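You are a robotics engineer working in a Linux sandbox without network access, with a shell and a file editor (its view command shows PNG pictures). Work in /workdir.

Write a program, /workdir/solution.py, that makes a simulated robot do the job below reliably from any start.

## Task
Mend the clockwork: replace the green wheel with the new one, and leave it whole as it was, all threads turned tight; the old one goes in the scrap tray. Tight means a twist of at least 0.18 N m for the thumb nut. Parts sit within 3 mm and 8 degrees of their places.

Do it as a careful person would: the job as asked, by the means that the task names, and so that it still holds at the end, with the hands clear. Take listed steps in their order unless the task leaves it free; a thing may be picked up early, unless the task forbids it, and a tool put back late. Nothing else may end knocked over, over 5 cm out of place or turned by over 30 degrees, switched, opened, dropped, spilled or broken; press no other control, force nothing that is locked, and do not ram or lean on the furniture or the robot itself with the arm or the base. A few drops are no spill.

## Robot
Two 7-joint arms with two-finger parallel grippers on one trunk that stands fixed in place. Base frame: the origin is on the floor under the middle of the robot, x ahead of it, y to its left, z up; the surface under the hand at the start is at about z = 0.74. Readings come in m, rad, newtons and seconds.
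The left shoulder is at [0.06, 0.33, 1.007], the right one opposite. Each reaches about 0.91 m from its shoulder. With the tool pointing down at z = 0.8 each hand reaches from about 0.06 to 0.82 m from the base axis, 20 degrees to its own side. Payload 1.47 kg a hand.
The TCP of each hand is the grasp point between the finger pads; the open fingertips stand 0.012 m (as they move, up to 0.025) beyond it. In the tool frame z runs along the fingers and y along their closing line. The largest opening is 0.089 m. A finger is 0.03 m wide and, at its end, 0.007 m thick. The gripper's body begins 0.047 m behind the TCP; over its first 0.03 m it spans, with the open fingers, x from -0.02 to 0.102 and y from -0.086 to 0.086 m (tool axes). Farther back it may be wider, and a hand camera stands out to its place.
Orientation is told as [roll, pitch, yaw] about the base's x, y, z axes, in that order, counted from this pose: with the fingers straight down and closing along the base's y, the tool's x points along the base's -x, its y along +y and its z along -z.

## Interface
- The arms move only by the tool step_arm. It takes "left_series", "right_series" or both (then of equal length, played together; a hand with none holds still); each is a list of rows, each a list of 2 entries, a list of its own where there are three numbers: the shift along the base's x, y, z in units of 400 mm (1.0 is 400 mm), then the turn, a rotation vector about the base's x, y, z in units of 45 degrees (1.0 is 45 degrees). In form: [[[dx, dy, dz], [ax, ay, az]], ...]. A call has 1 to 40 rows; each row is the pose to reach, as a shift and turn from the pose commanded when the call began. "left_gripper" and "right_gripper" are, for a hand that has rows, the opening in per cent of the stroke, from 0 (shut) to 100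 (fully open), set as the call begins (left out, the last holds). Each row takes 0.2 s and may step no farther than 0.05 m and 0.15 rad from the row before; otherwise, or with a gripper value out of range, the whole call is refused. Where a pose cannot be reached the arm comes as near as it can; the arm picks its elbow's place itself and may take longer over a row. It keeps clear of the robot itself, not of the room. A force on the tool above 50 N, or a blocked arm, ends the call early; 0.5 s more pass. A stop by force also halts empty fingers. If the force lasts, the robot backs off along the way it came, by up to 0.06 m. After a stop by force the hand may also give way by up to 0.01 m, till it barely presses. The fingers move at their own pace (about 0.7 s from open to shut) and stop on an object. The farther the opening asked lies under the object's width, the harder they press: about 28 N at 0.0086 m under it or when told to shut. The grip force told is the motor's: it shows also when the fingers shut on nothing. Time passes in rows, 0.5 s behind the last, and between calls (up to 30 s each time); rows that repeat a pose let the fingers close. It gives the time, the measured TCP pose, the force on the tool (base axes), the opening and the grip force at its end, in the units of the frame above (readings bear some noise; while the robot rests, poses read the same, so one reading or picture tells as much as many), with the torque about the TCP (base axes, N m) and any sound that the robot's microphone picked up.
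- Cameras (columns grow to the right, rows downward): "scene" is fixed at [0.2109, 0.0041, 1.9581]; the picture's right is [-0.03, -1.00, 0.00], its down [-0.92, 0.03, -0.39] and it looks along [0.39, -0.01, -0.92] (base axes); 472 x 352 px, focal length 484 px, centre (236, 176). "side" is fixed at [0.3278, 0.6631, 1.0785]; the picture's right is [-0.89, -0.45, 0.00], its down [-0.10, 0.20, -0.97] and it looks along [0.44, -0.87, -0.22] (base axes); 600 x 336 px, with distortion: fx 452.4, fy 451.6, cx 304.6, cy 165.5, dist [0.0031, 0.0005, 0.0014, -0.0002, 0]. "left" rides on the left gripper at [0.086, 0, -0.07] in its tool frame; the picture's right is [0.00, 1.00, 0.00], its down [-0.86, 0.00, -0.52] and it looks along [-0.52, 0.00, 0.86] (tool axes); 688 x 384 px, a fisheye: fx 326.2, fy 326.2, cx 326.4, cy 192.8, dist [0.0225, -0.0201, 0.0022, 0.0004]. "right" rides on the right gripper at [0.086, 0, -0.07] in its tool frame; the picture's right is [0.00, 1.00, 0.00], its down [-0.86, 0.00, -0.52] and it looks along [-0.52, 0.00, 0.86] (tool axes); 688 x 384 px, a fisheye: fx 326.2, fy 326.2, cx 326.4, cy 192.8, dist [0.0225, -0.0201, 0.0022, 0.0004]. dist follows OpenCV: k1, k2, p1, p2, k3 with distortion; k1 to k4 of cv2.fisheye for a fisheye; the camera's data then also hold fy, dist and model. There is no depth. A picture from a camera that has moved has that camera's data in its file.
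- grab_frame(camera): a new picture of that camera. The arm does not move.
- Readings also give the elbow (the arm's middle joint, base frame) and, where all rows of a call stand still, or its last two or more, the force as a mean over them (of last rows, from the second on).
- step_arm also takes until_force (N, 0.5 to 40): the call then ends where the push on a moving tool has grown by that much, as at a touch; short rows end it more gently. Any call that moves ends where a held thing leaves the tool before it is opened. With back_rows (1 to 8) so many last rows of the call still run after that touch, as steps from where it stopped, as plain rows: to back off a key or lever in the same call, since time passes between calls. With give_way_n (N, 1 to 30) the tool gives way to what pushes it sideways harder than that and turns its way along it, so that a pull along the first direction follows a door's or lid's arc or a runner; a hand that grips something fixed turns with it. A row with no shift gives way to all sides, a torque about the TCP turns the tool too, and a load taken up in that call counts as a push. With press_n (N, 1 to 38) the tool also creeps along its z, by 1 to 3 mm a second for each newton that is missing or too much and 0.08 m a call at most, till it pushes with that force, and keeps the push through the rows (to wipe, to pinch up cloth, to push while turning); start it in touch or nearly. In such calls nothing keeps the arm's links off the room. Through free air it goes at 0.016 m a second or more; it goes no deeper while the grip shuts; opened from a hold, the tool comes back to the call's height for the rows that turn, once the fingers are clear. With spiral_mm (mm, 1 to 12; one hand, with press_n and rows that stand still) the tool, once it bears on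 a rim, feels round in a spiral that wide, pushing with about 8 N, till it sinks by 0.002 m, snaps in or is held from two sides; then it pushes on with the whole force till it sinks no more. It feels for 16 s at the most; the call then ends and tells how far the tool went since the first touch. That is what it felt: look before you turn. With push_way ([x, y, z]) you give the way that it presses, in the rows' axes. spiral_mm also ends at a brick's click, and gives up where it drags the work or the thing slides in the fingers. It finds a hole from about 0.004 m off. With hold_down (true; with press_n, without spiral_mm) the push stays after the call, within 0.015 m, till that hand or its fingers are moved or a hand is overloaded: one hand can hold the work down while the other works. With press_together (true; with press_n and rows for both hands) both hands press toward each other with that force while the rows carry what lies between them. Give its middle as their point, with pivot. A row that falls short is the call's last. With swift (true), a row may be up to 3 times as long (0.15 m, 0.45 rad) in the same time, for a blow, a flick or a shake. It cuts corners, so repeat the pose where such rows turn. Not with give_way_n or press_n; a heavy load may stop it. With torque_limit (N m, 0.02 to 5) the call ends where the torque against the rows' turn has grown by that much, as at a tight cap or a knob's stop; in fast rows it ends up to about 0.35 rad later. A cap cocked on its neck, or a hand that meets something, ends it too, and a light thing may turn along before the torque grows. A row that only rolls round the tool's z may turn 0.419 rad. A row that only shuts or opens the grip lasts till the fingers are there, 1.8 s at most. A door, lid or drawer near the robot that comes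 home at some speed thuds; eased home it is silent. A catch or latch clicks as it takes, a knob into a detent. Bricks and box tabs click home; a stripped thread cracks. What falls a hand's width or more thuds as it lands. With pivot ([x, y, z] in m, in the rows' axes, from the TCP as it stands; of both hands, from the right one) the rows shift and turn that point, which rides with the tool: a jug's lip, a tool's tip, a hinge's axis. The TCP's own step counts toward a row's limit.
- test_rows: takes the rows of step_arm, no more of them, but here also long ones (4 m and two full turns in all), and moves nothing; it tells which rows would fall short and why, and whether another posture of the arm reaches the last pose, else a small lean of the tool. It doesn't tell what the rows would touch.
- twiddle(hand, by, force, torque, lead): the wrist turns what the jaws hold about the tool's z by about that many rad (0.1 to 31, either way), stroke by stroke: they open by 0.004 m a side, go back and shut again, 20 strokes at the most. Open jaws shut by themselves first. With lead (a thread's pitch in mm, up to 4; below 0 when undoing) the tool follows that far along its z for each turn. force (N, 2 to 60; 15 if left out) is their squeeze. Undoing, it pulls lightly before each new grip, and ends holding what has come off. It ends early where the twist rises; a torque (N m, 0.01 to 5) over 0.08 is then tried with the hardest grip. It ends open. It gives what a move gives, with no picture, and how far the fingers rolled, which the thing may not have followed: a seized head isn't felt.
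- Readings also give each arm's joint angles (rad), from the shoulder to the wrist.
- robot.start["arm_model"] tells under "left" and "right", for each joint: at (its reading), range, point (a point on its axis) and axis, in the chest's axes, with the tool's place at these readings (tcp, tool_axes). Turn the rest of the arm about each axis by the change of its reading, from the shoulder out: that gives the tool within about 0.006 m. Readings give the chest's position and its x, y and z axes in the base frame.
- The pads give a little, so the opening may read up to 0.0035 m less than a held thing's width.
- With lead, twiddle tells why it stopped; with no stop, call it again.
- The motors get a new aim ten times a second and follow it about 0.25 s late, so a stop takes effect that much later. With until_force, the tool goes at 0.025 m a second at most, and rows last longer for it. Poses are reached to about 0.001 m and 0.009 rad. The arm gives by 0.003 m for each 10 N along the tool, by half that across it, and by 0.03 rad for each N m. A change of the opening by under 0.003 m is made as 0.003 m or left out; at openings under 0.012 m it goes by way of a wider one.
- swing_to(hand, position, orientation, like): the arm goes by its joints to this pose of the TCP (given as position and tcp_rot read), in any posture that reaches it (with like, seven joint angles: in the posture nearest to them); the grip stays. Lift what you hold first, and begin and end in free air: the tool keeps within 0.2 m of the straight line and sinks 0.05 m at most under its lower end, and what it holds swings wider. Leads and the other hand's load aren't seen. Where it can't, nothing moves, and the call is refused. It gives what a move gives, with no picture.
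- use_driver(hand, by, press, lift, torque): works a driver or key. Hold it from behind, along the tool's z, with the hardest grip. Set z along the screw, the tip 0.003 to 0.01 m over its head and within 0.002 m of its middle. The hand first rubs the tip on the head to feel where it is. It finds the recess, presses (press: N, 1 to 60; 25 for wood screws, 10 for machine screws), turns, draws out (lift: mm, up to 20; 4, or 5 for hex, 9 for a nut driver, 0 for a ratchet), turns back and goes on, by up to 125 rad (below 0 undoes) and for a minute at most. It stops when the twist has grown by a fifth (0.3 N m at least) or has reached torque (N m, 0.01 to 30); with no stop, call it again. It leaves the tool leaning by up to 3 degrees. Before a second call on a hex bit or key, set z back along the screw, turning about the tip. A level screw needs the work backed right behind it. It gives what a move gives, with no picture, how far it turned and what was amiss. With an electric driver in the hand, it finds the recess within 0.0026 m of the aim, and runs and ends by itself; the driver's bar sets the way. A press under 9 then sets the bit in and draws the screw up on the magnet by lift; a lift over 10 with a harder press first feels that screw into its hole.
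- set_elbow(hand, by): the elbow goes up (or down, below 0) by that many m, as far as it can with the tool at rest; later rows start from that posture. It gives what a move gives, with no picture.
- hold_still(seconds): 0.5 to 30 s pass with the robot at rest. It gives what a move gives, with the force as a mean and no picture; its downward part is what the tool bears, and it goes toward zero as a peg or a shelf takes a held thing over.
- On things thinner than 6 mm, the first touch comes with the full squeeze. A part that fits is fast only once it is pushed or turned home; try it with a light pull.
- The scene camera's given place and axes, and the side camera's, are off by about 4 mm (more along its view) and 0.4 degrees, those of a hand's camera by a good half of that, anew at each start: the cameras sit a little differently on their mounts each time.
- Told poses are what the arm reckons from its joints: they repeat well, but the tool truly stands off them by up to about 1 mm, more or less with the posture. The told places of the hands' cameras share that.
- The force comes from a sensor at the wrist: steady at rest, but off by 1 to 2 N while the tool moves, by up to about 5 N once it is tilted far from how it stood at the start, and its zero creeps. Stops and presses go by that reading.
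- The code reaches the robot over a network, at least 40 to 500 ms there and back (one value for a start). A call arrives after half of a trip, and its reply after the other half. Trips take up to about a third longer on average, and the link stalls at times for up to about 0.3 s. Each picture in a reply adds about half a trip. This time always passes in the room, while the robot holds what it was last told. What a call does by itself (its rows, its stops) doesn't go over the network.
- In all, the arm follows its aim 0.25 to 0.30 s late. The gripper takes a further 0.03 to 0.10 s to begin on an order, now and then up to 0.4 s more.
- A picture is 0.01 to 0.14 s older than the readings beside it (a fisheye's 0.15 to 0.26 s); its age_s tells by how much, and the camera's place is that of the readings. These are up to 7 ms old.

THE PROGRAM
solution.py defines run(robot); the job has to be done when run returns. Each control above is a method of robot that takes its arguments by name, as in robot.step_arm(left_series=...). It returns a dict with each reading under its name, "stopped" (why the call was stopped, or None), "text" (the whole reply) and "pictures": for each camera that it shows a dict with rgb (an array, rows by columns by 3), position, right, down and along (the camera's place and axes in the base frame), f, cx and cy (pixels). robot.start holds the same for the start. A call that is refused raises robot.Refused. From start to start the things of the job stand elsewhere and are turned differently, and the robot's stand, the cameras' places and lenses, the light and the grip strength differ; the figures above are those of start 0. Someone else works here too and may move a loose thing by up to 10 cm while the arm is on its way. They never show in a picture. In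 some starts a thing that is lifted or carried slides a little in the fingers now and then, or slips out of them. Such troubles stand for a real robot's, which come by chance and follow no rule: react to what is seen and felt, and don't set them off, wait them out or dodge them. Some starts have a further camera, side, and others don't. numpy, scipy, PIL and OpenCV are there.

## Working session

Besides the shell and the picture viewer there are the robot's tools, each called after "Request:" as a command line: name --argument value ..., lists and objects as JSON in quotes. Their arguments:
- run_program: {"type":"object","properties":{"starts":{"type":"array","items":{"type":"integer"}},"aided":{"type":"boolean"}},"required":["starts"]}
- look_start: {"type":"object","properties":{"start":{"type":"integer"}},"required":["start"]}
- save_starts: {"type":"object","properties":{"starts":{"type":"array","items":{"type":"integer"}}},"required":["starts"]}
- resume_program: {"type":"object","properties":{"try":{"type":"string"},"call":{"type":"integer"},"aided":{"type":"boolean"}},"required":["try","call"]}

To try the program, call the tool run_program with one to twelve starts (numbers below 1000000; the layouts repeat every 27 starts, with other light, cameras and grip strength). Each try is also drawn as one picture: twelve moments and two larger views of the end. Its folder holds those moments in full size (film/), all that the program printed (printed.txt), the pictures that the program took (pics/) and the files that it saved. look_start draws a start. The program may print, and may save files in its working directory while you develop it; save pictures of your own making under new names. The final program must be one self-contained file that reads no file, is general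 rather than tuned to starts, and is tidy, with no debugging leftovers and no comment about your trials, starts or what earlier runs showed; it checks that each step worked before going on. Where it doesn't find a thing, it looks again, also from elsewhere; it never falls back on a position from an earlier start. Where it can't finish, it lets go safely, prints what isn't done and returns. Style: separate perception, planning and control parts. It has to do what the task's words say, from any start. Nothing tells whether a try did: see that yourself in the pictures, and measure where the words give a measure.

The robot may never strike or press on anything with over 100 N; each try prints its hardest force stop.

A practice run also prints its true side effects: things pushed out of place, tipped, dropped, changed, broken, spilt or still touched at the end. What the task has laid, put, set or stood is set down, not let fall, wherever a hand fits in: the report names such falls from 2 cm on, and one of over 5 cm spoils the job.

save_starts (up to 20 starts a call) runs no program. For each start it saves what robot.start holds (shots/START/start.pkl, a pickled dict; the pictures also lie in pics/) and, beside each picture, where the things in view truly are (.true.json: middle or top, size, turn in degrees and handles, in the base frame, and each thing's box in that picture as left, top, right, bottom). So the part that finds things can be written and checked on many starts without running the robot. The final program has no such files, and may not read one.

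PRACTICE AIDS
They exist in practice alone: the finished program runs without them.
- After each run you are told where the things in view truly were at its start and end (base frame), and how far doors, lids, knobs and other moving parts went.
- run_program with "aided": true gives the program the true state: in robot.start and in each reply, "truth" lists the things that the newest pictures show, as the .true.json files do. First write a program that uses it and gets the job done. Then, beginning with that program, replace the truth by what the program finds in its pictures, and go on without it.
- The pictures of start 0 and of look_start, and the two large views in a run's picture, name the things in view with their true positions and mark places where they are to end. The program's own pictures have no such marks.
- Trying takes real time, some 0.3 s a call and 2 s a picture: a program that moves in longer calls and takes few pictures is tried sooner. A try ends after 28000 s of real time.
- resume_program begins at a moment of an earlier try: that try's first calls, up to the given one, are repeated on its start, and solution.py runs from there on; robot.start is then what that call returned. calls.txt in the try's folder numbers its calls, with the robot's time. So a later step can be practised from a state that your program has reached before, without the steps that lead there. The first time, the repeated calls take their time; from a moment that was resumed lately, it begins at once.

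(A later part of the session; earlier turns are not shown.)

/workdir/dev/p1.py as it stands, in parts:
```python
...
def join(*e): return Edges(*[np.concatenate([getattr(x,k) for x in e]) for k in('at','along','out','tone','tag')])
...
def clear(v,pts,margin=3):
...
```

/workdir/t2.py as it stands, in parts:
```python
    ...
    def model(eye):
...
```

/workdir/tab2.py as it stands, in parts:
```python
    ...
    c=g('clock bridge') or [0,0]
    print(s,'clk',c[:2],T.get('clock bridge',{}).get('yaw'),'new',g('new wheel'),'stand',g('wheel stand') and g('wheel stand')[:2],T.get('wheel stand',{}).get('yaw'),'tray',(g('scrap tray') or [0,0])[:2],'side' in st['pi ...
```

View /workdir/m1.png

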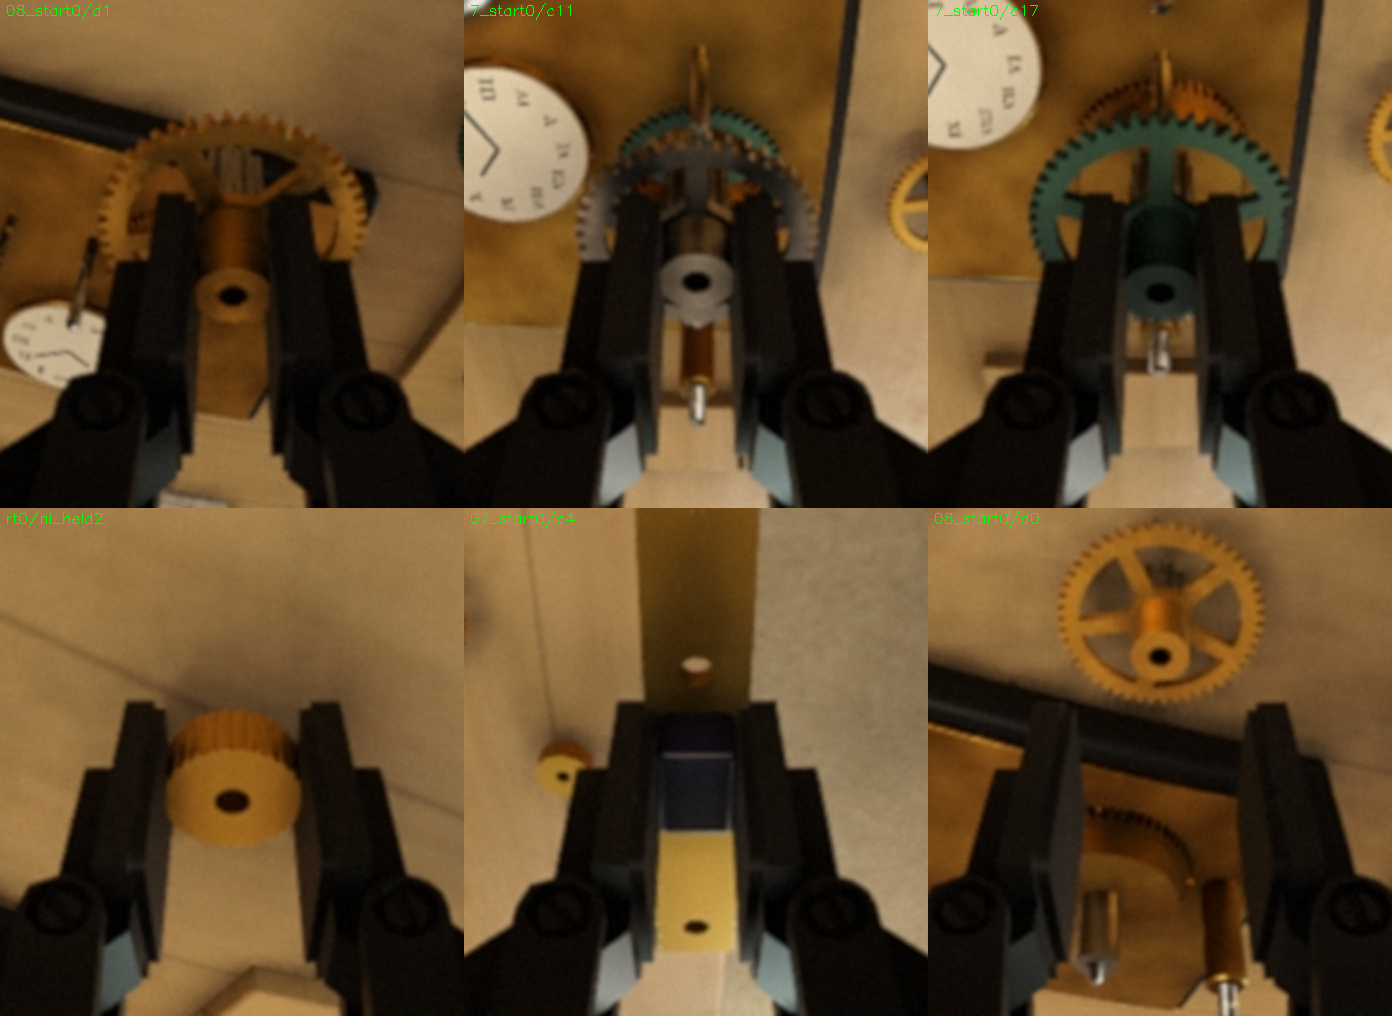

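```bash
mkdir -p /workdir/src; cd /workdir; cat > src/a_head.py <<'E'
"""Mend the clockwork: swap the green wheel for the new one and screw the clock together again.

Parts of this file: geometry, the things' shapes, perception, planning, control, the job.
"""
import copy
from dataclasses import dataclass

import cv2
import numpy as np
from scipy.ndimage import gaussian_filter1d, maximum_filter
from scipy.spatial.transform import Rotation

TABLE = 0.74
UP = np.array([0.0, 0.0, 1.0])


# ======================================================================== geometry

def unit(v):
    v = np.asarray(v, float)
    return v / np.maximum(np.linalg.norm(v, axis=-1, keepdims=True), 1e-12)


def turn(rotvec):
    return Rotation.from_rotvec(rotvec).as_matrix()


def wrap(angle):
    return (angle + np.pi) % (2 * np.pi) - np.pi


def gap(a, b):
    """Level distance between two places."""
    return np.linalg.norm(np.asarray(a)[..., :2] - np.asarray(b)[..., :2], axis=-1)


class Pose:
    """A place and a turn. Every frame here has its z up when the thing stands upright."""

    def __init__(self, at=(0, 0, 0), axes=np.eye(3)):
        self.at = np.array(at, float)
        self.axes = np.array(axes, float)

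    @staticmethod
    def level(at, yaw=0.0):
        return Pose(at, turn(yaw * UP))

    def __matmul__(self, other):
        return Pose(self.outward(other.at), self.axes @ other.axes)

    def inverse(self):
        return Pose(-self.at @ self.axes, self.axes.T)

    def outward(self, points):
        return np.asarray(points) @ self.axes.T + self.at

    def inward(self, points):
        return (np.asarray(points) - self.at) @ self.axes

    def nudged(self, change):
        """Shifted along and turned about its own axes."""
        return self @ Pose(change[:3], turn(change[3:6]))

    def shifted(self, by):
        return Pose(self.at + by, self.axes)

    def at_height(self, z):
        return Pose([*self.at[:2], z], self.axes)

    @property
    def yaw(self):
        return np.arctan2(self.axes[1, 0], self.axes[0, 0])

    @property
    def tilt(self):
        return np.arccos(np.clip(self.axes[2, 2], -1, 1))


def behind_box(eye, points, low, high):
    """Which points an axis-aligned box hides from the eye."""
    ray = points - eye
    ray = np.where(np.abs(ray) < 1e-9, 1e-9, ray)
    a, b = (np.array(low) - eye) / ray, (np.array(high) - eye) / ray
    enter, leave = np.minimum(a, b).max(-1), np.maximum(a, b).min(-1)
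    return (enter < leave) & (enter < 0.995) & (leave > 0)


def finger_length(opening):
    """How far the fingertips stand below the TCP."""
    return np.interp(opening, [0, 0.011, 0.027, 0.04, 0.053, 0.089], [0.024, 0.0247, 0.0249, 0.024, 0.022, 0.012])


E
cat > src/b_shapes.py <<'E'
# ======================================================================== the things' shapes

BRIGHTER = np.array([0.45, 0.4, 0.15])
BLUER = np.array([0.0, 0.15, 0.85])
ANY_CHANGE = np.zeros(3)


class Edges:
    """Points on a thing's edges: place, direction, outward normal, and the change of colour outward."""

    def __init__(self, at, along, out, tone):
        self.at = np.asarray(at, float)
        self.along, self.out, self.tone = (np.broadcast_to(v, self.at.shape).astype(float) for v in (along, out, tone))

    def fields(self):
        return self.at, self.along, self.out, self.tone

    def __getitem__(self, which):
        return Edges(*(field[which] for field in self.fields()))

    def __add__(self, other):
        return Edges(*(np.vstack(pair) for pair in zip(self.fields(), other.fields())))

    def facing(self, eye, slope):
        """Those whose wall below leans away from the eye by no more than that slope."""
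        to_eye = eye - self.at
        return self[(to_eye * self.out).sum(1) > slope * np.abs(to_eye[:, 2])]

    def past(self, eye, low, high):
        return self[~behind_box(eye, self.at, low, high)]


def ring(centre, radius, count, tone):
    angle = (np.arange(count) + 0.5) * 2 * np.pi / count
    out = np.c_[np.cos(angle), np.sin(angle), 0 * angle]
    return Edges(np.array(centre) + radius * out, np.cross(UP, out), out, tone)


def line(a, b, count, out, tone):
    return Edges(np.linspace(a, b, count), unit(np.subtract(b, a)), out, tone)


class Clock:
    """Origin on the table under the middle pin; the bridge runs along y, the dial lies toward +x."""
    base = (-0.052, 0.112, 0.105)
    plate = (-0.0449, 0.1045, 0.098)
    plate_top = 0.026
    dial, dial_radius = (0.0685, 0.0, 0.032), 0.0312
    steel_pin, middle_pin, barrel_pin, stud = -0.034, 0.0, 0.038, 0.081
    bridge_top, pin_top, stud_top, nut_top = 0.073, 0.072, 0.084, 0.088

    @classmethod
    def edges(cls, eye):
        (front, back, side), z = cls.plate, cls.plate_top
        rim = (line((front, -0.09, z), (front, 0.09, z), 40, (-1, 0, 0), -BRIGHTER)
               + line((back, -0.09, z), (back, 0.09, z), 40, (1, 0, 0), -BRIGHTER)
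               + line((-0.04, side, z), (0.1, side, z), 30, (0, 1, 0), -BRIGHTER)
               + line((-0.04, -side, z), (0.1, -side, z), 30, (0, -1, 0), -BRIGHTER))
        rim = rim.facing(eye, -0.35).past(eye, (0.028, -0.085, 0.03), (0.1, 0.032, 0.06))
        edges = rim + ring(cls.dial, cls.dial_radius, 70, -BLUER)
        edges = edges.past(eye, (-0.014, -0.097, 0.06), (0.014, 0.097, 0.09))
        edges = edges.past(eye, (-0.027, -0.06, 0.03), (0.027, 0.07, 0.055))
        for y in (cls.stud, -cls.stud):
            edges = edges.past(eye, (-0.008, y - 0.008, 0.03), (0.008, y + 0.008, 0.07))
        return edges

    @classmethod
    def whole_edges(cls, eye):
        """With the pivot holes of the bridge and the bores of the nuts."""
        holes = [ring((0, y, cls.bridge_top), 0.0029, 12, BRIGHTER) for y in (cls.steel_pin, cls.middle_pin, cls.barrel_pin)]
        holes += [ring((0, y, cls.nut_top), 0.003, 12, BRIGHTER) for y in (cls.stud, -cls.stud)]
        return cls.edges(eye) + sum(holes[1:], holes[0]).past(eye, (-0.008, 0.008, 0.073), (0.008, 0.03, 0.087))


@dataclass(frozen=True)
class Wheel:
    """Origin in the middle of the hub's top, by which it is held."""
    radius: float
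    window: float
    disc: float
    grip_depth: float
    colour: str
    height, width, bore = 0.041, 0.014, 0.0026

    @property
    def rings(self):
        return -self.disc, (self.window, self.radius - 0.001)

    def edges(self, eye):
        hub = self.width / 2
        disc = ring((0, 0, -self.disc), self.window, 60, ANY_CHANGE) + ring((0, 0, -self.disc), self.radius - 0.001, 60, ANY_CHANGE)
        disc = disc.past(eye, (-hub, -hub, -self.disc), (hub, hub, 0))
        return disc + ring((0, 0, 0), hub, 30, ANY_CHANGE) + ring((0, 0, 0), self.bore, 30, BRIGHTER)


class Nut:
    """Origin in the middle of its top."""
    radius, height, width, bore, grip_depth, colour = 0.013, 0.015, 0.0255, 0.003, 0.0118, "brass"
    rings = 0.0, (0.0126, 0.003)

    @classmethod
    def edges(cls, eye):
        return ring((0, 0, 0), 0.0126, 50, ANY_CHANGE) + ring((0, 0, 0), cls.bore, 30, BRIGHTER)


class Bridge:
    """Origin in the middle of the top of its blue block, by which it is held; x runs toward the nearer end."""
    height, width, grip_depth = 0.018, 0.015, 0.011
    block, plate, ends, half_width = 0.019, -0.013, (-0.113, 0.075), 0.01

    @classmethod
    def edges(cls, eye):
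        (far, near), w, z = cls.ends, cls.half_width, cls.plate
        edges = (line((far + 0.004, w, z), (near - 0.004, w, z), 45, (0, 1, 0), ANY_CHANGE)
                 + line((far + 0.004, -w, z), (near - 0.004, -w, z), 45, (0, -1, 0), ANY_CHANGE)
                 + line((far, -0.008, z), (far, 0.008, z), 10, (-1, 0, 0), ANY_CHANGE)
                 + line((near, -0.008, z), (near, 0.008, z), 10, (1, 0, 0), ANY_CHANGE))
        for y in (-Clock.stud, Clock.steel_pin, Clock.middle_pin, Clock.barrel_pin, Clock.stud):
            edges = edges + ring((y - cls.block, 0, z), 0.0029, 16, ANY_CHANGE)
        return edges.past(eye, (-0.011, -0.008, z), (0.011, 0.008, 0))


BRASS_WHEEL = Wheel(radius=0.026, window=0.021, disc=0.020, grip_depth=0.012, colour="brass")
GREEN_WHEEL = Wheel(radius=0.026, window=0.021, disc=0.020, grip_depth=0.012, colour="green")
STEEL_WHEEL = Wheel(radius=0.023, window=0.018, disc=0.0135, grip_depth=0.0098, colour="steel")
TRAY_SIDE, TRAY_RIM, TRAY_FLOOR, STAND_TOP = 0.13, 0.022, 0.004, 0.012


E
cat > src/c_see.py <<'E'
# ======================================================================== perception

class View:
    """One picture with its camera; a hand's picture also knows where the fingers are."""

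    def __init__(self, picture, hand=None, opening=None):
        self.rgb = picture["rgb"].astype(np.float32)
        self.level = float(np.median(self.rgb[::8, ::8, 1]))
        u, _, vt = np.linalg.svd(np.array([picture["right"], picture["down"], picture["along"]], float).T)
        self.camera = Pose(picture["position"], u @ vt)
        self.focal = np.array([picture["f"], picture.get("fy", picture["f"])])
        self.centre = np.array([picture["cx"], picture["cy"]]) - 0.5
        self.fisheye = picture.get("model") == "fisheye"
        self.dist = np.array(picture.get("dist", np.zeros(5)), float)
        self.hand, self.opening = hand, opening

    def mounted(self, error):
        """The same picture, with the camera corrected for how it sits on its mount."""
        view = copy.copy(self)
        view.camera = self.camera.nudged(error)
        return view

    def project(self, points):
        q = self.camera.inward(points)
        r = np.hypot(q[..., 0], q[..., 1]) + 1e-12
        k = self.dist
        if self.fisheye:
            angle = np.arctan2(r, q[..., 2])
            s = angle ** 2
            scale = angle * (1 + s * (k[0] + s * (k[1] + s * (k[2] + s * k[3])))) / r
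        else:
            depth = np.maximum(q[..., 2], 1e-3)
            s = (r / depth) ** 2
            scale = (1 + s * (k[0] + s * k[1])) / depth
        return q[..., :2] * scale[..., None] * self.focal + self.centre

    def pixel_size(self, point):
        return np.linalg.norm(point - self.camera.at) / self.focal[0]

    def shows(self, points):
        """Which points lie inside the picture and are not hidden by the fingers."""
        pixels = self.project(points)
        seen = np.all((pixels > 3) & (pixels < np.array(self.rgb.shape[1::-1]) - 4), axis=-1)
        if self.hand is None:
            return seen
        seen &= np.linalg.norm(pixels - self.centre, axis=-1) < 1.02 * self.focal[0]
        eye, points = self.hand.inward(self.camera.at), self.hand.inward(points)
        tip, inner = -finger_length(self.opening), self.opening / 2
        for x, y0, y1, z in ((0.0162, -0.0007, 0.0085, -0.0012), (0.0162, 0.001, 0.0165, 0.010), (0.0175, 0.001, 0.08, 0.034)):
            for low, high in ((inner + y0, inner + y1), (-inner - y1, -inner - y0)):
                seen &= ~behind_box(eye, points, (-x, low, tip + z), (x, high, tip + z + 0.055))
        return seen

    def colours(self, points):
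        pixels = self.project(np.atleast_2d(points)).astype(np.float32)
        grid = pixels.reshape(len(pixels), -1, 2)
        rgb = cv2.remap(self.rgb, grid[..., 0], grid[..., 1], cv2.INTER_LINEAR, borderMode=cv2.BORDER_REPLICATE)
        return rgb.reshape(*pixels.shape[:-1], 3)


class TopView:
    """A view redrawn as a map of one level plane; rows run along x and columns along y."""

    def __init__(self, view, centre, half, z, step):
        ticks = np.arange(-round(half / step), round(half / step) + 1) * step
        self.points = np.stack(np.meshgrid(centre[0] + ticks, centre[1] + ticks, [z], indexing="ij"), -1)[:, :, 0]
        self.step = step
        self.rgb = view.colours(self.points)
        self.seen = view.shows(self.points)
        self.level = view.level

    def slopes(self):
        """Colour change per cell along x and along y; none where the plane is out of sight."""
        smooth = cv2.GaussianBlur(self.rgb, (0, 0), 0.8)
        inside = cv2.erode(self.seen.astype(np.uint8), np.ones((3, 3), np.uint8))[..., None]
        return [slope * inside for slope in np.gradient(smooth, axis=(0, 1))]

    def edge_directions(self):
        """Direction of the edge in each cell as a doubled angle; of length 1 where the edge is clear."""
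        dx, dy = self.slopes()
        return ((dx + 1j * dy) ** 2).sum(2) / ((dx ** 2 + dy ** 2).sum(2) + (0.035 * self.level) ** 2)

    def peaks(self, score, count, least, spread=7):
        rows, columns = np.nonzero((score == maximum_filter(score, spread)) & (score > least))
        best = np.argsort(-score[rows, columns])[:count]
        return [(score[r, c], self.points[r, c]) for r, c in zip(rows[best], columns[best])]


@dataclass
class Fit:
    pose: Pose
    support: float
    count: int
    mount: np.ndarray


def trace_edges(view, edges, pose, span):
    """For each edge point: the nearest like edge across it in the picture, the way across, and its weight."""
    points = pose.outward(edges.at)
    pixels = view.project(points)
    along = unit(view.project(points + 1e-4 * edges.along @ pose.axes.T) - pixels)
    across = np.c_[-along[:, 1], along[:, 0]]
    outward = view.project(points + 1e-4 * edges.out @ pose.axes.T) - pixels
    across *= np.where((outward * across).sum(1) < 0, -1, 1)[:, None]
    steps = np.arange(-span - 3, span + 3.01, 0.5)
    profile = 0
    for beside in (-1.2, 0, 1.2):
        grid = ((pixels + beside * along)[:, None] + steps[:, None] * across[:, None]).astype(np.float32)
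        profile = profile + cv2.remap(view.rgb, grid[..., 0], grid[..., 1], cv2.INTER_LINEAR, borderMode=cv2.BORDER_REPLICATE) / 3
    slope = 2 * gaussian_filter1d(profile, 1.6, axis=1, order=1)
    change = np.where(edges.tone.any(1)[:, None], (slope * edges.tone[:, None]).sum(2), np.linalg.norm(slope, axis=2) / 1.4)
    inner, where = change[:, 1:-1], steps[1:-1]
    is_peak = (inner >= change[:, :-2]) & (inner > change[:, 2:]) & (np.abs(where) <= span)
    merit = is_peak * np.maximum(inner, 0) * np.exp(-0.5 * (where / (0.7 * span)) ** 2)
    rows, best = np.arange(len(merit)), merit.argmax(1) + 1
    before, top, after = (change[rows, best + k] for k in (-1, 0, 1))
    found = merit.max(1) > 0
    offset = found * (steps[best] + 0.25 * (before - after) / np.minimum(before - 2 * top + after, -1e-6))
    weight = found * top ** 2 / (top ** 2 + (0.025 * view.level) ** 2)
    return pixels + offset[:, None] * across, across, weight


def fit_edges(views, model, guess, spread, spans):
    """Moves a thing's edges onto those in the views.

    spread is the doubt about the guess along and about its axes; six more values also free the camera's mount.
    spans are the search widths in pixels, round by round.
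    """
    spread = np.maximum(spread, 1e-6)
    state = np.zeros(len(spread))

    def placed(state):
        return guess.nudged(state), [view.mounted(state[6:]) if len(state) > 6 else view for view in views]

    def misfit(state, traces):
        pose, cameras = placed(state)
        return np.concatenate([((cameras[k].project(pose.outward(at)) - pixels) * across).sum(1)
                               for k, at, pixels, across, _ in traces])

    for span in spans:
        pose, cameras = placed(state)
        traces = []
        for k, view in enumerate(cameras):
            edges = model(pose.inward(view.camera.at))
            edges = edges[view.shows(pose.outward(edges.at))]
            if len(edges.at):
                traces.append((k, edges.at, *trace_edges(view, edges, pose, span)))
        if not traces:
            return Fit(guess, 0.0, 0, state[6:])
        weight = np.concatenate([trace[-1] for trace in traces])
        error = misfit(state, traces)
        slope = np.array([(misfit(state + 1e-5 * d, traces) - error) / 1e-5 for d in np.eye(len(state))]).T
        change = np.zeros(len(state))
        for scale in max(0.5, span / 5) * np.array([3, 3, 1, 1, 1, 1, 1, 1]):
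            w = weight / (1 + ((error + slope @ change) / scale) ** 2)
            normal = slope.T @ (slope * w[:, None]) + np.diag(spread ** -2)
            change = -np.linalg.solve(normal, slope.T @ (w * error) + state / spread ** 2)
        state = state + change
    support = float((weight * (np.abs(error + slope @ change) < 1.0)).mean())
    return Fit(placed(state)[0], support, len(weight), state[6:])


def find_clock(view, centre, half, yaws, step):
    """Rough pose of the clock, by matching a sketch of its black base, brass plate and white dial."""
    top = TopView(view, centre, half + 0.15, TABLE + Clock.plate_top, step)
    if not top.seen.any():
        return None
    image = np.where(top.seen[..., None], top.rgb, np.median(top.rgb[top.seen], axis=0)).astype(np.float32)
    cells = round(0.15 / step)
    grid = np.stack(np.meshgrid(*[np.arange(-cells, cells + 1) * step] * 2, [0], indexing="ij"), -1)[:, :, 0]
    middle = np.array([(Clock.base[0] + Clock.base[1]) / 2, 0, 0])
    best_score, best_pose = 0.45, None
    for yaw in yaws:
        local = Pose.level((0, 0, 0), yaw).inward(grid) + middle
        x, y = local[..., 0], np.abs(local[..., 1])
        sketch = np.full(grid.shape, (170, 125, 80), np.float32)
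        for (front, back, side), colour in ((Clock.base, (25, 20, 18)), (Clock.plate, (135, 85, 25))):
            sketch[(x > front) & (x < back) & (y < side)] = colour
        sketch[gap(local, Clock.dial) < Clock.dial_radius] = (215, 190, 160)
        score = cv2.matchTemplate(image, cv2.GaussianBlur(sketch, (0, 0), 0.8), cv2.TM_CCOEFF_NORMED)
        row, column = np.unravel_index(score.argmax(), score.shape)
        if score[row, column] > best_score:
            place = [*top.points[row + cells, column + cells, :2], TABLE]
            best_score, best_pose = score[row, column], Pose.level(place, yaw) @ Pose(-middle)
    find_clock.score = best_score
    return best_pose


E
cat > dev/load.py <<'E'
import sys,glob,pickle,json,numpy as np,cv2
np.set_printoptions(precision=2,suppress=True,linewidth=200)
exec(''.join(open(f).read() for f in sorted(glob.glob('/workdir/src/[a-d]_*.py'))))
def load(f,mount=None):
    d=pickle.load(open('/workdir/runs/'+f+'.pkl','rb'))
    hand=Pose(d['pos'],d['R']@np.diag([-1.,1,-1])) if d['pic'].get('model')=='fisheye' else None
    v=View(d['pic'],hand,d['opening'])
    if mount is not None: v=v.mounted(mount)
    v.truth=d['truth']; v.side=d['side']; v.name=f
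    return v
def truth(v,name): return [t for t in v.truth or [] if t['name']==name]
def overlay(v,model,pose,scale=3,half=110):
    e=model(pose.inward(v.camera.at)); e=e[v.shows(pose.outward(e.at))]
    im=cv2.resize(v.rgb[...,::-1].astype(np.uint8),None,fx=scale,fy=scale,interpolation=cv2.INTER_CUBIC)
    for p in v.project(pose.outward(e.at)): cv2.circle(im,tuple(((p+.5)*scale).astype(int)),1,(255,255,0),-1)
    if half is None: return im
    c=(v.project(pose.at)*scale).astype(int); h=int(half*scale)
    im=cv2.copyMakeBorder(im,h,h,h,h,cv2.BORDER_CONSTANT); c=np.clip(c,0,[im.shape[1]-2*h,im.shape[0]-2*h])
    return im[c[1]:c[1]+2*h,c[0]:c[0]+2*h]
def sheet(ims,cols,name='/workdir/m1.png'):
    ims=list(ims)+[np.zeros_like(ims[0])]*(-len(ims)%cols)
    cv2.imwrite(name,np.vstack([np.hstack(ims[i:i+cols]) for i in range(0,len(ims),cols)]))
def shot_truth(s):
    T={}
    for f in glob.glob('/workdir/shots/%d/pics/*.true.json'%s):
        d=json.load(open(f))
        for t in (d if isinstance(d,list) else d.get('things',d)): T[t['name']]=t
    return T
E
cat > t3.py <<'E'
exec(open('dev/load.py').read())
import time
for s in range(27):
    st=pickle.load(open('shots/%d/start.pkl'%s,'rb')); T=shot_truth(s)
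    c=T.get('clock bridge',{}); c=c.get('centre') or c.get('middle') or [.655,.055]
    t=time.time(); p=find_clock(View(st['pictures']['scene']),(0.6,0),0.4,np.radians(np.arange(-180,180,6)),0.004)
    print(s,'%.2f'%find_clock.score,p and ((p.at[:2]-c[:2])*1e3,round(np.degrees(p.yaw))),'%.1fs'%(time.time()-t))
E
python3 t3.py
```

```text
0 0.74 (array([ 7., -3.]), 0) 0.4s
1 0.71 (array([-1.,  1.]), 0) 0.4s
2 0.62 (array([-3., -9.]), 0) 0.4s
3 0.55 (array([3., 1.]), 0) 0.4s
4 0.56 (array([-3., -3.]), 0) 0.4s
5 0.55 (array([-13., -11.]), 0) 0.4s
6 0.68 (array([-11.,  -1.]), 0) 0.4s
7 0.52 (array([  1., -11.]), 0) 0.4s
8 0.71 (array([-7.,  9.]), 0) 0.4s
9 0.63 (array([ 9., -7.]), 0) 0.4s
10 0.63 (array([ 3., -3.]), 0) 0.4s
11 0.77 (array([ -7., -11.]), 0) 0.4s
12 0.72 (array([-9., -1.]), 0) 0.4s
13 0.58 (array([-5., -1.]), 0) 0.4s
14 0.71 (array([-1.,  9.]), 0) 0.4s
15 0.63 (array([-5.,  3.]), 0) 0.4s
16 0.73 (array([ 1., -3.]), 0) 0.4s
17 0.66 (array([ 3., 13.]), 0) 0.4s
18 0.45 None 0.4s
19 0.76 (array([-3., -3.]), 0) 0.4s
20 0.73 (array([-1.,  5.]), 0) 0.4s
21 0.65 (array([-1., -3.]), 0) 0.4s
22 0.69 (array([-1.,  3.]), 0) 0.4s
23 0.66 (array([-3., -9.]), 0) 0.4s
24 0.76 (array([-3., -1.]), 0) 0.4s
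25 0.78 (array([ 7., -1.]), 0) 0.4s
26 0.68 (array([7., 9.]), 0) 0.4s
```

```bash
cd /workdir; cat >> src/c_see.py <<'E'
def calibrate(views, rough):
    """The clock's pose and the camera's mounting error, from views of the whole clock at several turns of the hand."""
    spread = np.r_[0.004, 0.004, 0.0002, 0.001, 0.001, 0.03, [0.003] * 3, [0.006] * 3]
    return fit_edges(views, Clock.whole_edges, rough, spread, (12, 8, 5, 3, 2, 2))


def fit_clock(view, guess):
    return fit_edges([view], Clock.edges, guess, (0.001, 0.001, 0.0005, 0.001, 0.001, 0.002), (5, 3, 2, 2))


def colour_of(view, shape, pose):
    """What a round part is made of, from the colour of its flat top."""
    z, radii = shape.rings
    points = pose.outward(ring((0, 0, z), np.mean(radii) - 0.0005, 40, ANY_CHANGE).at)
    seen = view.shows(points)
    if not seen.any():
        return None
    red, green, blue = np.median(view.colours(points[seen]), axis=0)
    colour_of.rgb = red, green, blue
    return "green" if green > red else "steel" if blue > 0.7 * green else "brass"


def bore_darkness(view, shape, pose):
    """How much darker the bore is than the flat round it, from 0 to 1."""
    inner, outer = (view.colours(pose.outward(ring((0, 0, 0), r, 12, ANY_CHANGE).at)) @ BRIGHTER for r in (0.0008, 0.005))
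    return 1 - inner.mean() / max(np.median(outer), 1.0)


def spans_for(view, point, doubt):
    widest = float(np.clip(doubt / view.pixel_size(point), 2, 12))
    return widest, (widest + 1.5) / 2, 2, 1.5


def find_round(view, shape, centre, half, floors):
    """Wheels or nuts of this shape that stand upright on one of these floors, the clearest first."""
    fits = []
    for floor in floors:
        z, radii = shape.rings
        top = TopView(view, centre, half, floor + shape.height + z, 0.001)
        cells = np.arange(-30, 31)
        offset = (cells[:, None] + 1j * cells) * top.step
        band = sum(np.exp(-0.5 * ((np.abs(offset) - r) / 0.0006) ** 2) for r in radii)
        kernel = band * np.exp(2j * np.angle(offset)) / band.sum()
        field = top.edge_directions()
        score = sum(cv2.filter2D(take(field).astype(np.float32), -1, take(kernel).astype(np.float32)) for take in (np.real, np.imag))
        for value, place in top.peaks(score, 5, 0.12):
            guess = Pose([*place[:2], floor + shape.height])
            fit = fit_edges([view], shape.edges, guess, (0.002, 0.002, 0.0002, 0, 0, 0), spans_for(view, place, 0.0015))
            fit.ring, fit.dark, fit.colour = value, bore_darkness(view, shape, fit.pose), colour_of(view, shape, fit.pose)
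            fit.rgb = colour_of.rgb
            fits.append(fit)
    return sorted(fits, key=lambda fit: -fit.support)


def find_bridge(view, centre, half, floors):
    """The bridge lying flat: a blue block with a long strip under it."""
    fits = []
    for floor in floors:
        top = TopView(view, centre, half, floor + Bridge.height, 0.002)
        red, green, blue = np.moveaxis(top.rgb + 4, -1, 0)
        blueness = cv2.GaussianBlur((top.seen * np.clip(2 * blue / (red + green) - 0.9, 0, 0.3)).astype(np.float32), (0, 0), 3)
        for value, place in top.peaks(blueness, 4, 0.05):
            guess = turn_bridge(view, Pose([*place[:2], floor + Bridge.height]))
            fit = fit_edges([view], Bridge.edges, guess, (0.003, 0.003, 0.0002, 0, 0, 0.03), spans_for(view, place, 0.002))
            fit.ring = value
            fits.append(fit)
    return sorted(fits, key=lambda fit: -fit.support)


def turn_bridge(view, block):
    """Tries the bridge's outline at every turn about a spot near its block, and gives the best pose."""
    top = TopView(view, block.at, 0.135, block.at[2] + Bridge.plate, 0.001)
    field = top.edge_directions()
    edges = Bridge.edges(UP)
    shifts = np.stack(np.meshgrid(*[np.arange(-9, 10)] * 2, indexing="ij"), -1).reshape(-1, 2)
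    best_score, best_pose = -np.inf, block
    for yaw in np.radians(np.arange(0, 360, 1.0)):
        pose = Pose.level(block.at, yaw)
        cells = np.round((pose.outward(edges.at) - top.points[0, 0])[:, :2] / top.step).astype(int) + shifts[:, None]
        normal = np.exp(2j * (np.arctan2(edges.out[:, 1], edges.out[:, 0]) + yaw))
        score = (field[cells[..., 0], cells[..., 1]] * normal.conj()).real.mean(1)
        if score.max() > best_score:
            best_score, best_pose = score.max(), pose.shifted([*shifts[score.argmax()] * top.step, 0])
    return best_pose


def find_tray(view, centre, half):
    """The middle of the red tray's floor, if the view shows all of the tray."""
    top = TopView(view, centre, half + TRAY_SIDE, TABLE + TRAY_RIM / 2, 0.003)
    red, green, blue = np.moveaxis(cv2.GaussianBlur(top.rgb, (0, 0), 0.8) + 2, -1, 0)
    mask = (top.seen & (red > 1.8 * green) & (blue > 0.65 * green)).astype(np.uint8)
    find_tray.mask = mask
    outlines = cv2.findContours(cv2.morphologyEx(mask, cv2.MORPH_OPEN, np.ones((3, 3), np.uint8)), cv2.RETR_EXTERNAL, cv2.CHAIN_APPROX_SIMPLE)[0]
    for outline in sorted(outlines, key=cv2.contourArea, reverse=True):
        (column, row), sides, angle = cv2.minAreaRect(outline)
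        filled = cv2.contourArea(outline) / max(sides[0] * sides[1], 1)
        find_tray.info = np.array(sides) * top.step, filled
        if filled > 0.7 and all(-0.012 < side * top.step - TRAY_SIDE < 0.03 for side in sides):
            place = top.points[0, 0, :2] + np.array([row, column]) * top.step
            return Pose.level([*place, TABLE + TRAY_FLOOR], -np.radians(angle))
        break
    return None


def fit_held(view, shape, guess):
    """The pose of a part between the fingers, in which it may have slid or tipped."""
    return fit_edges([view], shape.edges, guess, (0.003, 0.0005, 0.002, 0.005, 0.05, 0.01), (8, 5, 3, 2, 1.5))


E
cat > t4.py <<'E'
exec(open('dev/load.py').read())
import time
M={}
def cal(key,fs):
    vs=[load(f) for f in fs]; c=truth(vs[0],'clock bridge')[0]['centre']
    r=find_clock(vs[0],np.array(c)+[.01,.01,0],0.05,np.radians(np.arange(-9,9.1,1.5)),0.002)
    if r is None: print(key,'none'); return
    f=calibrate(vs,r); M[key]=f.mount
    print(key,'rough %.2f'%find_clock.score,(r.at[:2]-c[:2])*1e3,'fit',(f.pose.at-[*c[:2],.74])*1e3,'%.4f'%f.pose.yaw,'q %.2f n %d'%(f.support,f.count),f.mount*1e3)
for s in(2,3,5,8,17):
    for h in('left','right'): cal((s,h),['009_start%d/%s_k%d'%(s,h,k) for k in range(4)])
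for h in('left','right'):
    fs=[f[5:-4] for f in sorted(glob.glob('runs/003_start0/a*.pkl'))]; fs=[f for f in fs if load(f).side==h and truth(load(f),'clock bridge')]
    print(fs)
    if fs: cal((0,h),fs)
pickle.dump(M,open('dev/mounts.pkl','wb'))
E
python3 t4.py
```

```text
(2, 'left') rough 0.57 [-4.  2.] fit [-0.42  1.03  0.01] -0.0024 q 0.90 n 638 [-1.48  0.64  2.51 -5.22  1.74  3.21]
(2, 'right') rough 0.55 [ 0. -0.] fit [-0.04 -0.17  0.  ] 0.0047 q 0.90 n 650 [ 1.59 -2.58 -0.66 -1.05 -1.02 -1.02]
(3, 'left') rough 0.51 [2.01 0.79] fit [-0.1  -0.06  0.01] -0.0065 q 0.96 n 638 [ 1.82 -1.34  2.83 -2.14  0.22  0.34]
(3, 'right') rough 0.50 [ 2.01 -0.79] fit [0.61 0.66 0.01] 0.0020 q 0.91 n 648 [ 0.75 -1.64  2.03  2.6   1.34 -0.36]
(5, 'left') rough 0.54 [-4.  0.] fit [ 0.07 -0.8  -0.01] -0.0031 q 0.96 n 638 [-0.23  2.13 -0.95 -6.02  0.5   0.18]
(5, 'right') rough 0.51 [-4. -4.] fit [ 0.24 -1.04  0.  ] 0.0000 q 0.95 n 613 [ 4.39  1.71  1.66  2.42 -0.63 -2.56]
(8, 'left') rough 0.59 [0. 2.] fit [ 0.39 -1.27 -0.01] -0.0056 q 0.93 n 649 [-0.41 -1.45 -4.02 -5.06 -2.91 -1.77]
(8, 'right') rough 0.53 [-14.   0.] fit [-6.27 -0.11 -0.01] 0.0085 q 0.31 n 423 [-0.5  -0.48 -4.13 -0.47 -8.34 -7.06]
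(17, 'left') rough 0.53 [ 0. -2.] fit [ 0.77 -1.3   0.02] -0.0044 q 0.77 n 607 [-0.28 -0.47  3.6   0.42  5.45  3.09]
(17, 'right') rough 0.52 [4. 2.] fit [ 1.95 -0.44  0.02] -0.0062 q 0.84 n 648 [-1.81 -1.93  3.12  5.89  1.45  1.15]Traceback (most recent call last):
  File "/workdir/t4.py", line 13, in <module>
    fs=[f[5:-4] for f in sorted(glob.glob('runs/003_start0/a*.pkl'))]; fs=[f for f in fs if load(f).side==h and truth(load(f),'clock bridge')]
                                                                                            ~~~~^^^
  File "<string>", line 9, in load
KeyError: 'side'
```

```bash
cd /workdir; sed -i "s/v.side=d\['side'\]/v.side=d.get('side')/" dev/load.py; sed -i 's/best_score, best_pose = 0.45, None/best_score, best_pose = 0.35, None/' src/c_see.py; grep -n "Arm(" dev/e[1256].py | head; python3 - <<'E'
s=open('t4.py').read()
s=s[:s.index("for h in('left','right'):\n    fs")]+"cal((0,'left'),['003_start0/a%d'%i for i in (0,1,2,3,4,5,6,8,9)])\npickle.dump(M,open('dev/mounts.pkl','wb'))\n"
open('t4.py','w').write(s)
E
python3 t4.py | tail -1
cat > t5.py <<'E'
exec(open('dev/load.py').read())
M=pickle.load(open('dev/mounts.pkl','rb'))
def show(v,shape,name,floors=(0.74,),half=0.25):
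    ts=truth(v,name)
    fits=find_round(v,shape,v.hand.at,half,floors)
    o=[]
    for f in fits[:4]:
        d=min([(gap(f.pose.at,t['centre']),i) for i,t in enumerate(ts)] or [(1,0)])
        tag='TRUE %s z%.3f'%((f.pose.at-ts[d[1]]['centre'])[:2]*1e3,f.pose.at[2]) if d[0]<0.012 else 'f'
        o.append('%s q%.2f n%d r%.2f d%.2f'%(tag,f.support,f.count,f.ring,f.dark)+(' %s %s'%(f.colour,np.round(f.rgb)) if tag!='f' else ''))
    print(v.name[4:],name[:5],'px%.2f'%(1e3*v.pixel_size(np.array(ts[0]['centre']))) if ts else '-',' | '.join(o))
for s in(2,3,5,8,17):
    for k in('o0','o1','k1'):
        show(load('009_start%d/left_%s'%(s,k),M[s,'left']),BRASS_WHEEL,'new wheel',(0.74,0.752))
m=M[0,'left']
show(load('008_start0/d0',m),BRASS_WHEEL,'new wheel',(0.74,0.752))
for k in(6,14,19,20):
    v=load('007_start0/c%d'%k,m)
    show(v,Nut,'thumb nut'); 
    if k>6: show(v,STEEL_WHEEL,'steel wheel')
    if k>14: show(v,GREEN_WHEEL,'green wheel')
E
python3 t5.py
```

```text
dev/e1.py:2:    L=Arm(robot,'left')
dev/e2.py:10:    L=Arm(robot,'left')
dev/e5.py:3:    L=Arm(robot,'left'); R=Arm(robot,'right')
dev/e6.py:7:    L=Arm(robot,'left'); R=Arm(robot,'right')
(0, 'left') rough 0.59 [-2.  2.] fit [-0.45  0.03 -0.21] 0.0029 q 0.90 n 1171 [-0.11 -0.44 -0.15 -1.1   0.87 -4.62]
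start2/left_o0 new w px1.06 TRUE [8.5  3.34] z0.781 q0.69 n173 r0.59 d0.62 brass [201. 132.  51.] | TRUE [0.96 0.25] z0.793 q0.67 n173 r0.66 d0.63 brass [221. 145.  54.] | f q0.46 n162 r0.43 d0.27 | f q0.46 n162 r0.43 d0.24
start2/left_o1 new w px1.17 f q0.39 n166 r0.39 d-0.03 | f q0.38 n167 r0.44 d-0.02 | f q0.38 n77 r0.35 d-0.44 | f q0.37 n166 r0.36 d-0.02
start2/left_k1 new w px0.93 f q0.74 n166 r0.52 d0.60 | TRUE [-0.04  1.97] z0.793 q0.70 n166 r0.56 d0.58 brass [210. 148.  65.] | f q0.36 n165 r0.32 d-0.08 | f q0.33 n180 r0.32 d0.15
start3/left_o0 new w px0.93 TRUE [-1.36 -0.66] z0.793 q0.81 n180 r0.71 d0.76 brass [139.  87.  27.] | TRUE [ 0.83 -0.04] z0.781 q0.66 n180 r0.56 d0.78 brass [132.  82.  25.] | f q0.46 n164 r0.39 d0.09 | f q0.43 n163 r0.37 d0.30
start3/left_o1 new w px0.95 TRUE [-1.44 -5.34] z0.793 q0.72 n172 r0.81 d0.08 brass [188. 128.  44.] | TRUE [1.32 0.35] z0.781 q0.70 n174 r0.69 d0.76 brass [179. 119.  39.] | f q0.42 n166 r0.41 d0.19 | f q0.40 n166 r0.46 d0.27
start3/left_k1 new w px0.95 TRUE [ 6.46 -7.53] z0.793 q0.75 n96 r0.47 d-0.35 brass [222. 164.  68.] | TRUE [0.21 1.99] z0.781 q0.69 n114 r0.44 d0.58 brass [209. 152.  59.] | f q0.54 n161 r0.35 d0.14 | TRUE [3.62 1.36] z0.781 q0.46 n127 r0.44 d0.02 brass [178. 120.  44.]
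start5/left_o0 new w px0.99 TRUE [ 0.91 -0.69] z0.793 q0.65 n180 r0.67 d0.93 brass [163. 106.  34.] | TRUE [6.18 1.05] z0.781 q0.60 n180 r0.58 d0.93 brass [149.  97.  33.] | f q0.49 n162 r0.39 d0.13 | f q0.45 n162 r0.41 d0.08
start5/left_o1 new w px1.06 TRUE [2.17 0.8 ] z0.793 q0.74 n81 r0.50 d0.04 brass [173. 118.  44.] | f q0.61 n60 r0.33 d0.01 | f q0.60 n84 r0.46 d0.00 | f q0.46 n167 r0.41 d0.02
start5/left_k1 new w px0.90 f q0.75 n164 r0.49 d0.89 | TRUE [0.22 0.59] z0.793 q0.72 n164 r0.55 d0.89 brass [200. 161.  77.] | f q0.48 n161 r0.35 d-0.01 | f q0.44 n165 r0.32 d0.21
start8/left_o0 new w px1.14 TRUE [-1.6   7.68] z0.793 q0.57 n172 r0.62 d0.87 brass [86. 54. 15.] | TRUE [ 1.75 -0.41] z0.781 q0.54 n172 r0.50 d0.89 brass [84. 54. 18.] | f q0.51 n162 r0.43 d0.41 | f q0.50 n162 r0.41 d0.50
start8/left_o1 new w px0.89 TRUE [ 1.38 -0.48] z0.781 q0.72 n180 r0.63 d0.92 brass [181. 135.  51.] | TRUE [-2.17  1.47] z0.793 q0.70 n180 r0.76 d0.59 brass [187. 139.  52.] | f q0.42 n166 r0.36 d0.04 | f q0.42 n167 r0.44 d-0.01
start8/left_k1 new w px0.74 TRUE [5.02 0.05] z0.793 q0.54 n159 r0.67 d0.23 brass [252. 220. 100.] | TRUE [-2.62 -0.33] z0.781 q0.39 n168 r0.60 d0.50 brass [235. 195.  94.] | f q0.33 n167 r0.36 d0.02 | f q0.30 n167 r0.37 d-0.01
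start17/left_o0 new w px0.95 TRUE [-1.55  1.09] z0.793 q0.66 n180 r0.62 d0.84 brass [120.  73.  20.] | TRUE [ 1.01 -0.89] z0.781 q0.61 n180 r0.51 d0.86 brass [118.  72.  21.] | f q0.53 n162 r0.42 d0.36 | f q0.51 n162 r0.43 d0.43
start17/left_o1 new w px0.88 TRUE [ 0.9  -0.44] z0.781 q0.70 n179 r0.66 d0.92 brass [151.  97.  31.] | TRUE [-2.12 -3.63] z0.793 q0.66 n179 r0.79 d0.39 brass [158. 102.  33.] | f q0.52 n75 r0.37 d-0.21 | f q0.47 n166 r0.39 d-0.03
start17/left_k1 new w px0.80 TRUE [ 0.23 -0.67] z0.781 q0.64 n166 r0.58 d0.94 brass [133.  86.  27.] | TRUE [ 5.84 -5.98] z0.793 q0.61 n166 r0.70 d0.06 brass [156. 105.  35.] | f q0.52 n161 r0.33 d0.30 | f q0.51 n162 r0.38 d0.07
start0/d0 new w px0.53 f q0.59 n161 r0.53 d0.87 | TRUE [-0.37  0.37] z0.781 q0.56 n176 r0.58 d0.97 brass [150.  97.  27.] | f q0.40 n161 r0.68 d0.81 | TRUE [-6.1  -1.96] z0.793 q0.31 n172 r0.73 d0.52 brass [159. 102.  30.]
start0/c6 thumb px0.79 f q0.57 n80 r0.44 d0.89 | f q0.31 n80 r0.42 d0.48 | f q0.28 n80 r0.42 d0.02 | f q0.27 n80 r0.51 d-0.13
start0/c14 thumb px0.86 TRUE [-1.05  0.88] z0.755 q0.99 n80 r0.98 d0.84 brass [232. 210. 107.] | TRUE [-1.3  -0.27] z0.755 q0.91 n80 r0.77 d0.75 brass [174. 139.  60.] | f q0.58 n80 r0.46 d0.76 | TRUE [-5.07  6.74] z0.755 q0.23 n80 r0.45 d-0.03 brass [206. 171.  76.]
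start0/c14 steel px0.53 TRUE [-0.45  0.41] z0.781 q0.48 n178 r0.55 d0.96 steel [129. 102.  79.] | f q0.39 n54 r0.34 d0.20 | f q0.34 n96 r0.31 d0.20 | f q0.21 n149 r0.29 d0.00
start0/c19 thumb px0.51 TRUE [-0.16 -0.13] z0.755 q0.92 n80 r0.89 d0.95 brass [181. 126.  37.] | f q0.58 n80 r0.39 d0.09 | f q0.46 n80 r0.39 d0.88 | f q0.27 n80 r0.40 d0.02
start0/c19 steel px0.71 f q0.40 n178 r0.41 d0.87 | f q0.31 n176 r0.45 d-0.40 | f q0.29 n178 r0.43 d-0.18 | f q0.27 n178 r0.42 d-0.33
start0/c19 green px0.53 TRUE [-0.05  0.49] z0.781 q0.60 n176 r0.65 d0.87 green [58. 81. 53.] | f q0.56 n170 r0.61 d0.95 | f q0.34 n120 r0.29 d-0.01 | f q0.21 n164 r0.31 d-0.08
start0/c20 thumb px0.96 f q0.60 n80 r0.45 d0.60 | f q0.33 n80 r0.41 d-0.01 | f q0.30 n80 r0.47 d-0.06 | f q0.21 n80 r0.47 d-0.33
start0/c20 steel px0.65 TRUE [0.54 2.37] z0.781 q0.49 n172 r0.61 d0.96 steel [98. 79. 58.] | f q0.40 n169 r0.36 d-0.58 | f q0.34 n180 r0.61 d-0.33 | f q0.30 n175 r0.36 d0.09
start0/c20 green px0.93 f q0.59 n164 r0.58 d0.85 | f q0.32 n166 r0.67 d0.20 | f q0.29 n180 r0.68 d-0.41 | f q0.25 n170 r0.34 d0.10
```

```bash
cd /workdir; cat > t6.py <<'E'
exec(open('dev/load.py').read())
M=pickle.load(open('dev/mounts.pkl','rb')); m=M[0,'left']
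ims=[]
for f,shape,name in(('008_start0/d0',BRASS_WHEEL,'new wheel'),('007_start0/c14',STEEL_WHEEL,'steel wheel'),('007_start0/c19',GREEN_WHEEL,'green wheel')):
    v=load(f,m); c=truth(v,name)[0]['centre']
    fit=find_round(v,shape,c,0.02,(0.74,))[0]
    ims.append(overlay(v,shape.edges,fit.pose,4,58))
for f,shape,name in(('008_start0/d1',BRASS_WHEEL,'new wheel'),('007_start0/c11',STEEL_WHEEL,'steel wheel'),('007_start0/c17',GREEN_WHEEL,'green wheel')):
    v=load(f,m); g=v.hand@Pose((0,0,shape.grip_depth-finger_length(0.014)))
    fit=fit_held(v,shape,g); r=v.hand.inverse()@fit.pose
    print(name,r.at*1e3,Rotation.from_matrix(r.axes).as_rotvec()*1e3,fit.support,fit.count)
    ims.append(cv2.resize(overlay(v,shape.edges,fit.pose,4,100)[:600,100:700],(464,464)))
sheet(ims,3)
E
python3 t6.py
```

```text
new wheel [ -0.21   0.42 -11.16] [-0.44  1.49  0.  ] 0.5916941157689999 108
steel wheel [ -0.4    0.27 -14.86] [ 0.19  2.12 -0.  ] 0.6154332444435149 94
green wheel [  2.33   0.09 -14.44] [  0.73 -45.96   0.07] 0.6113800565981119 107
```

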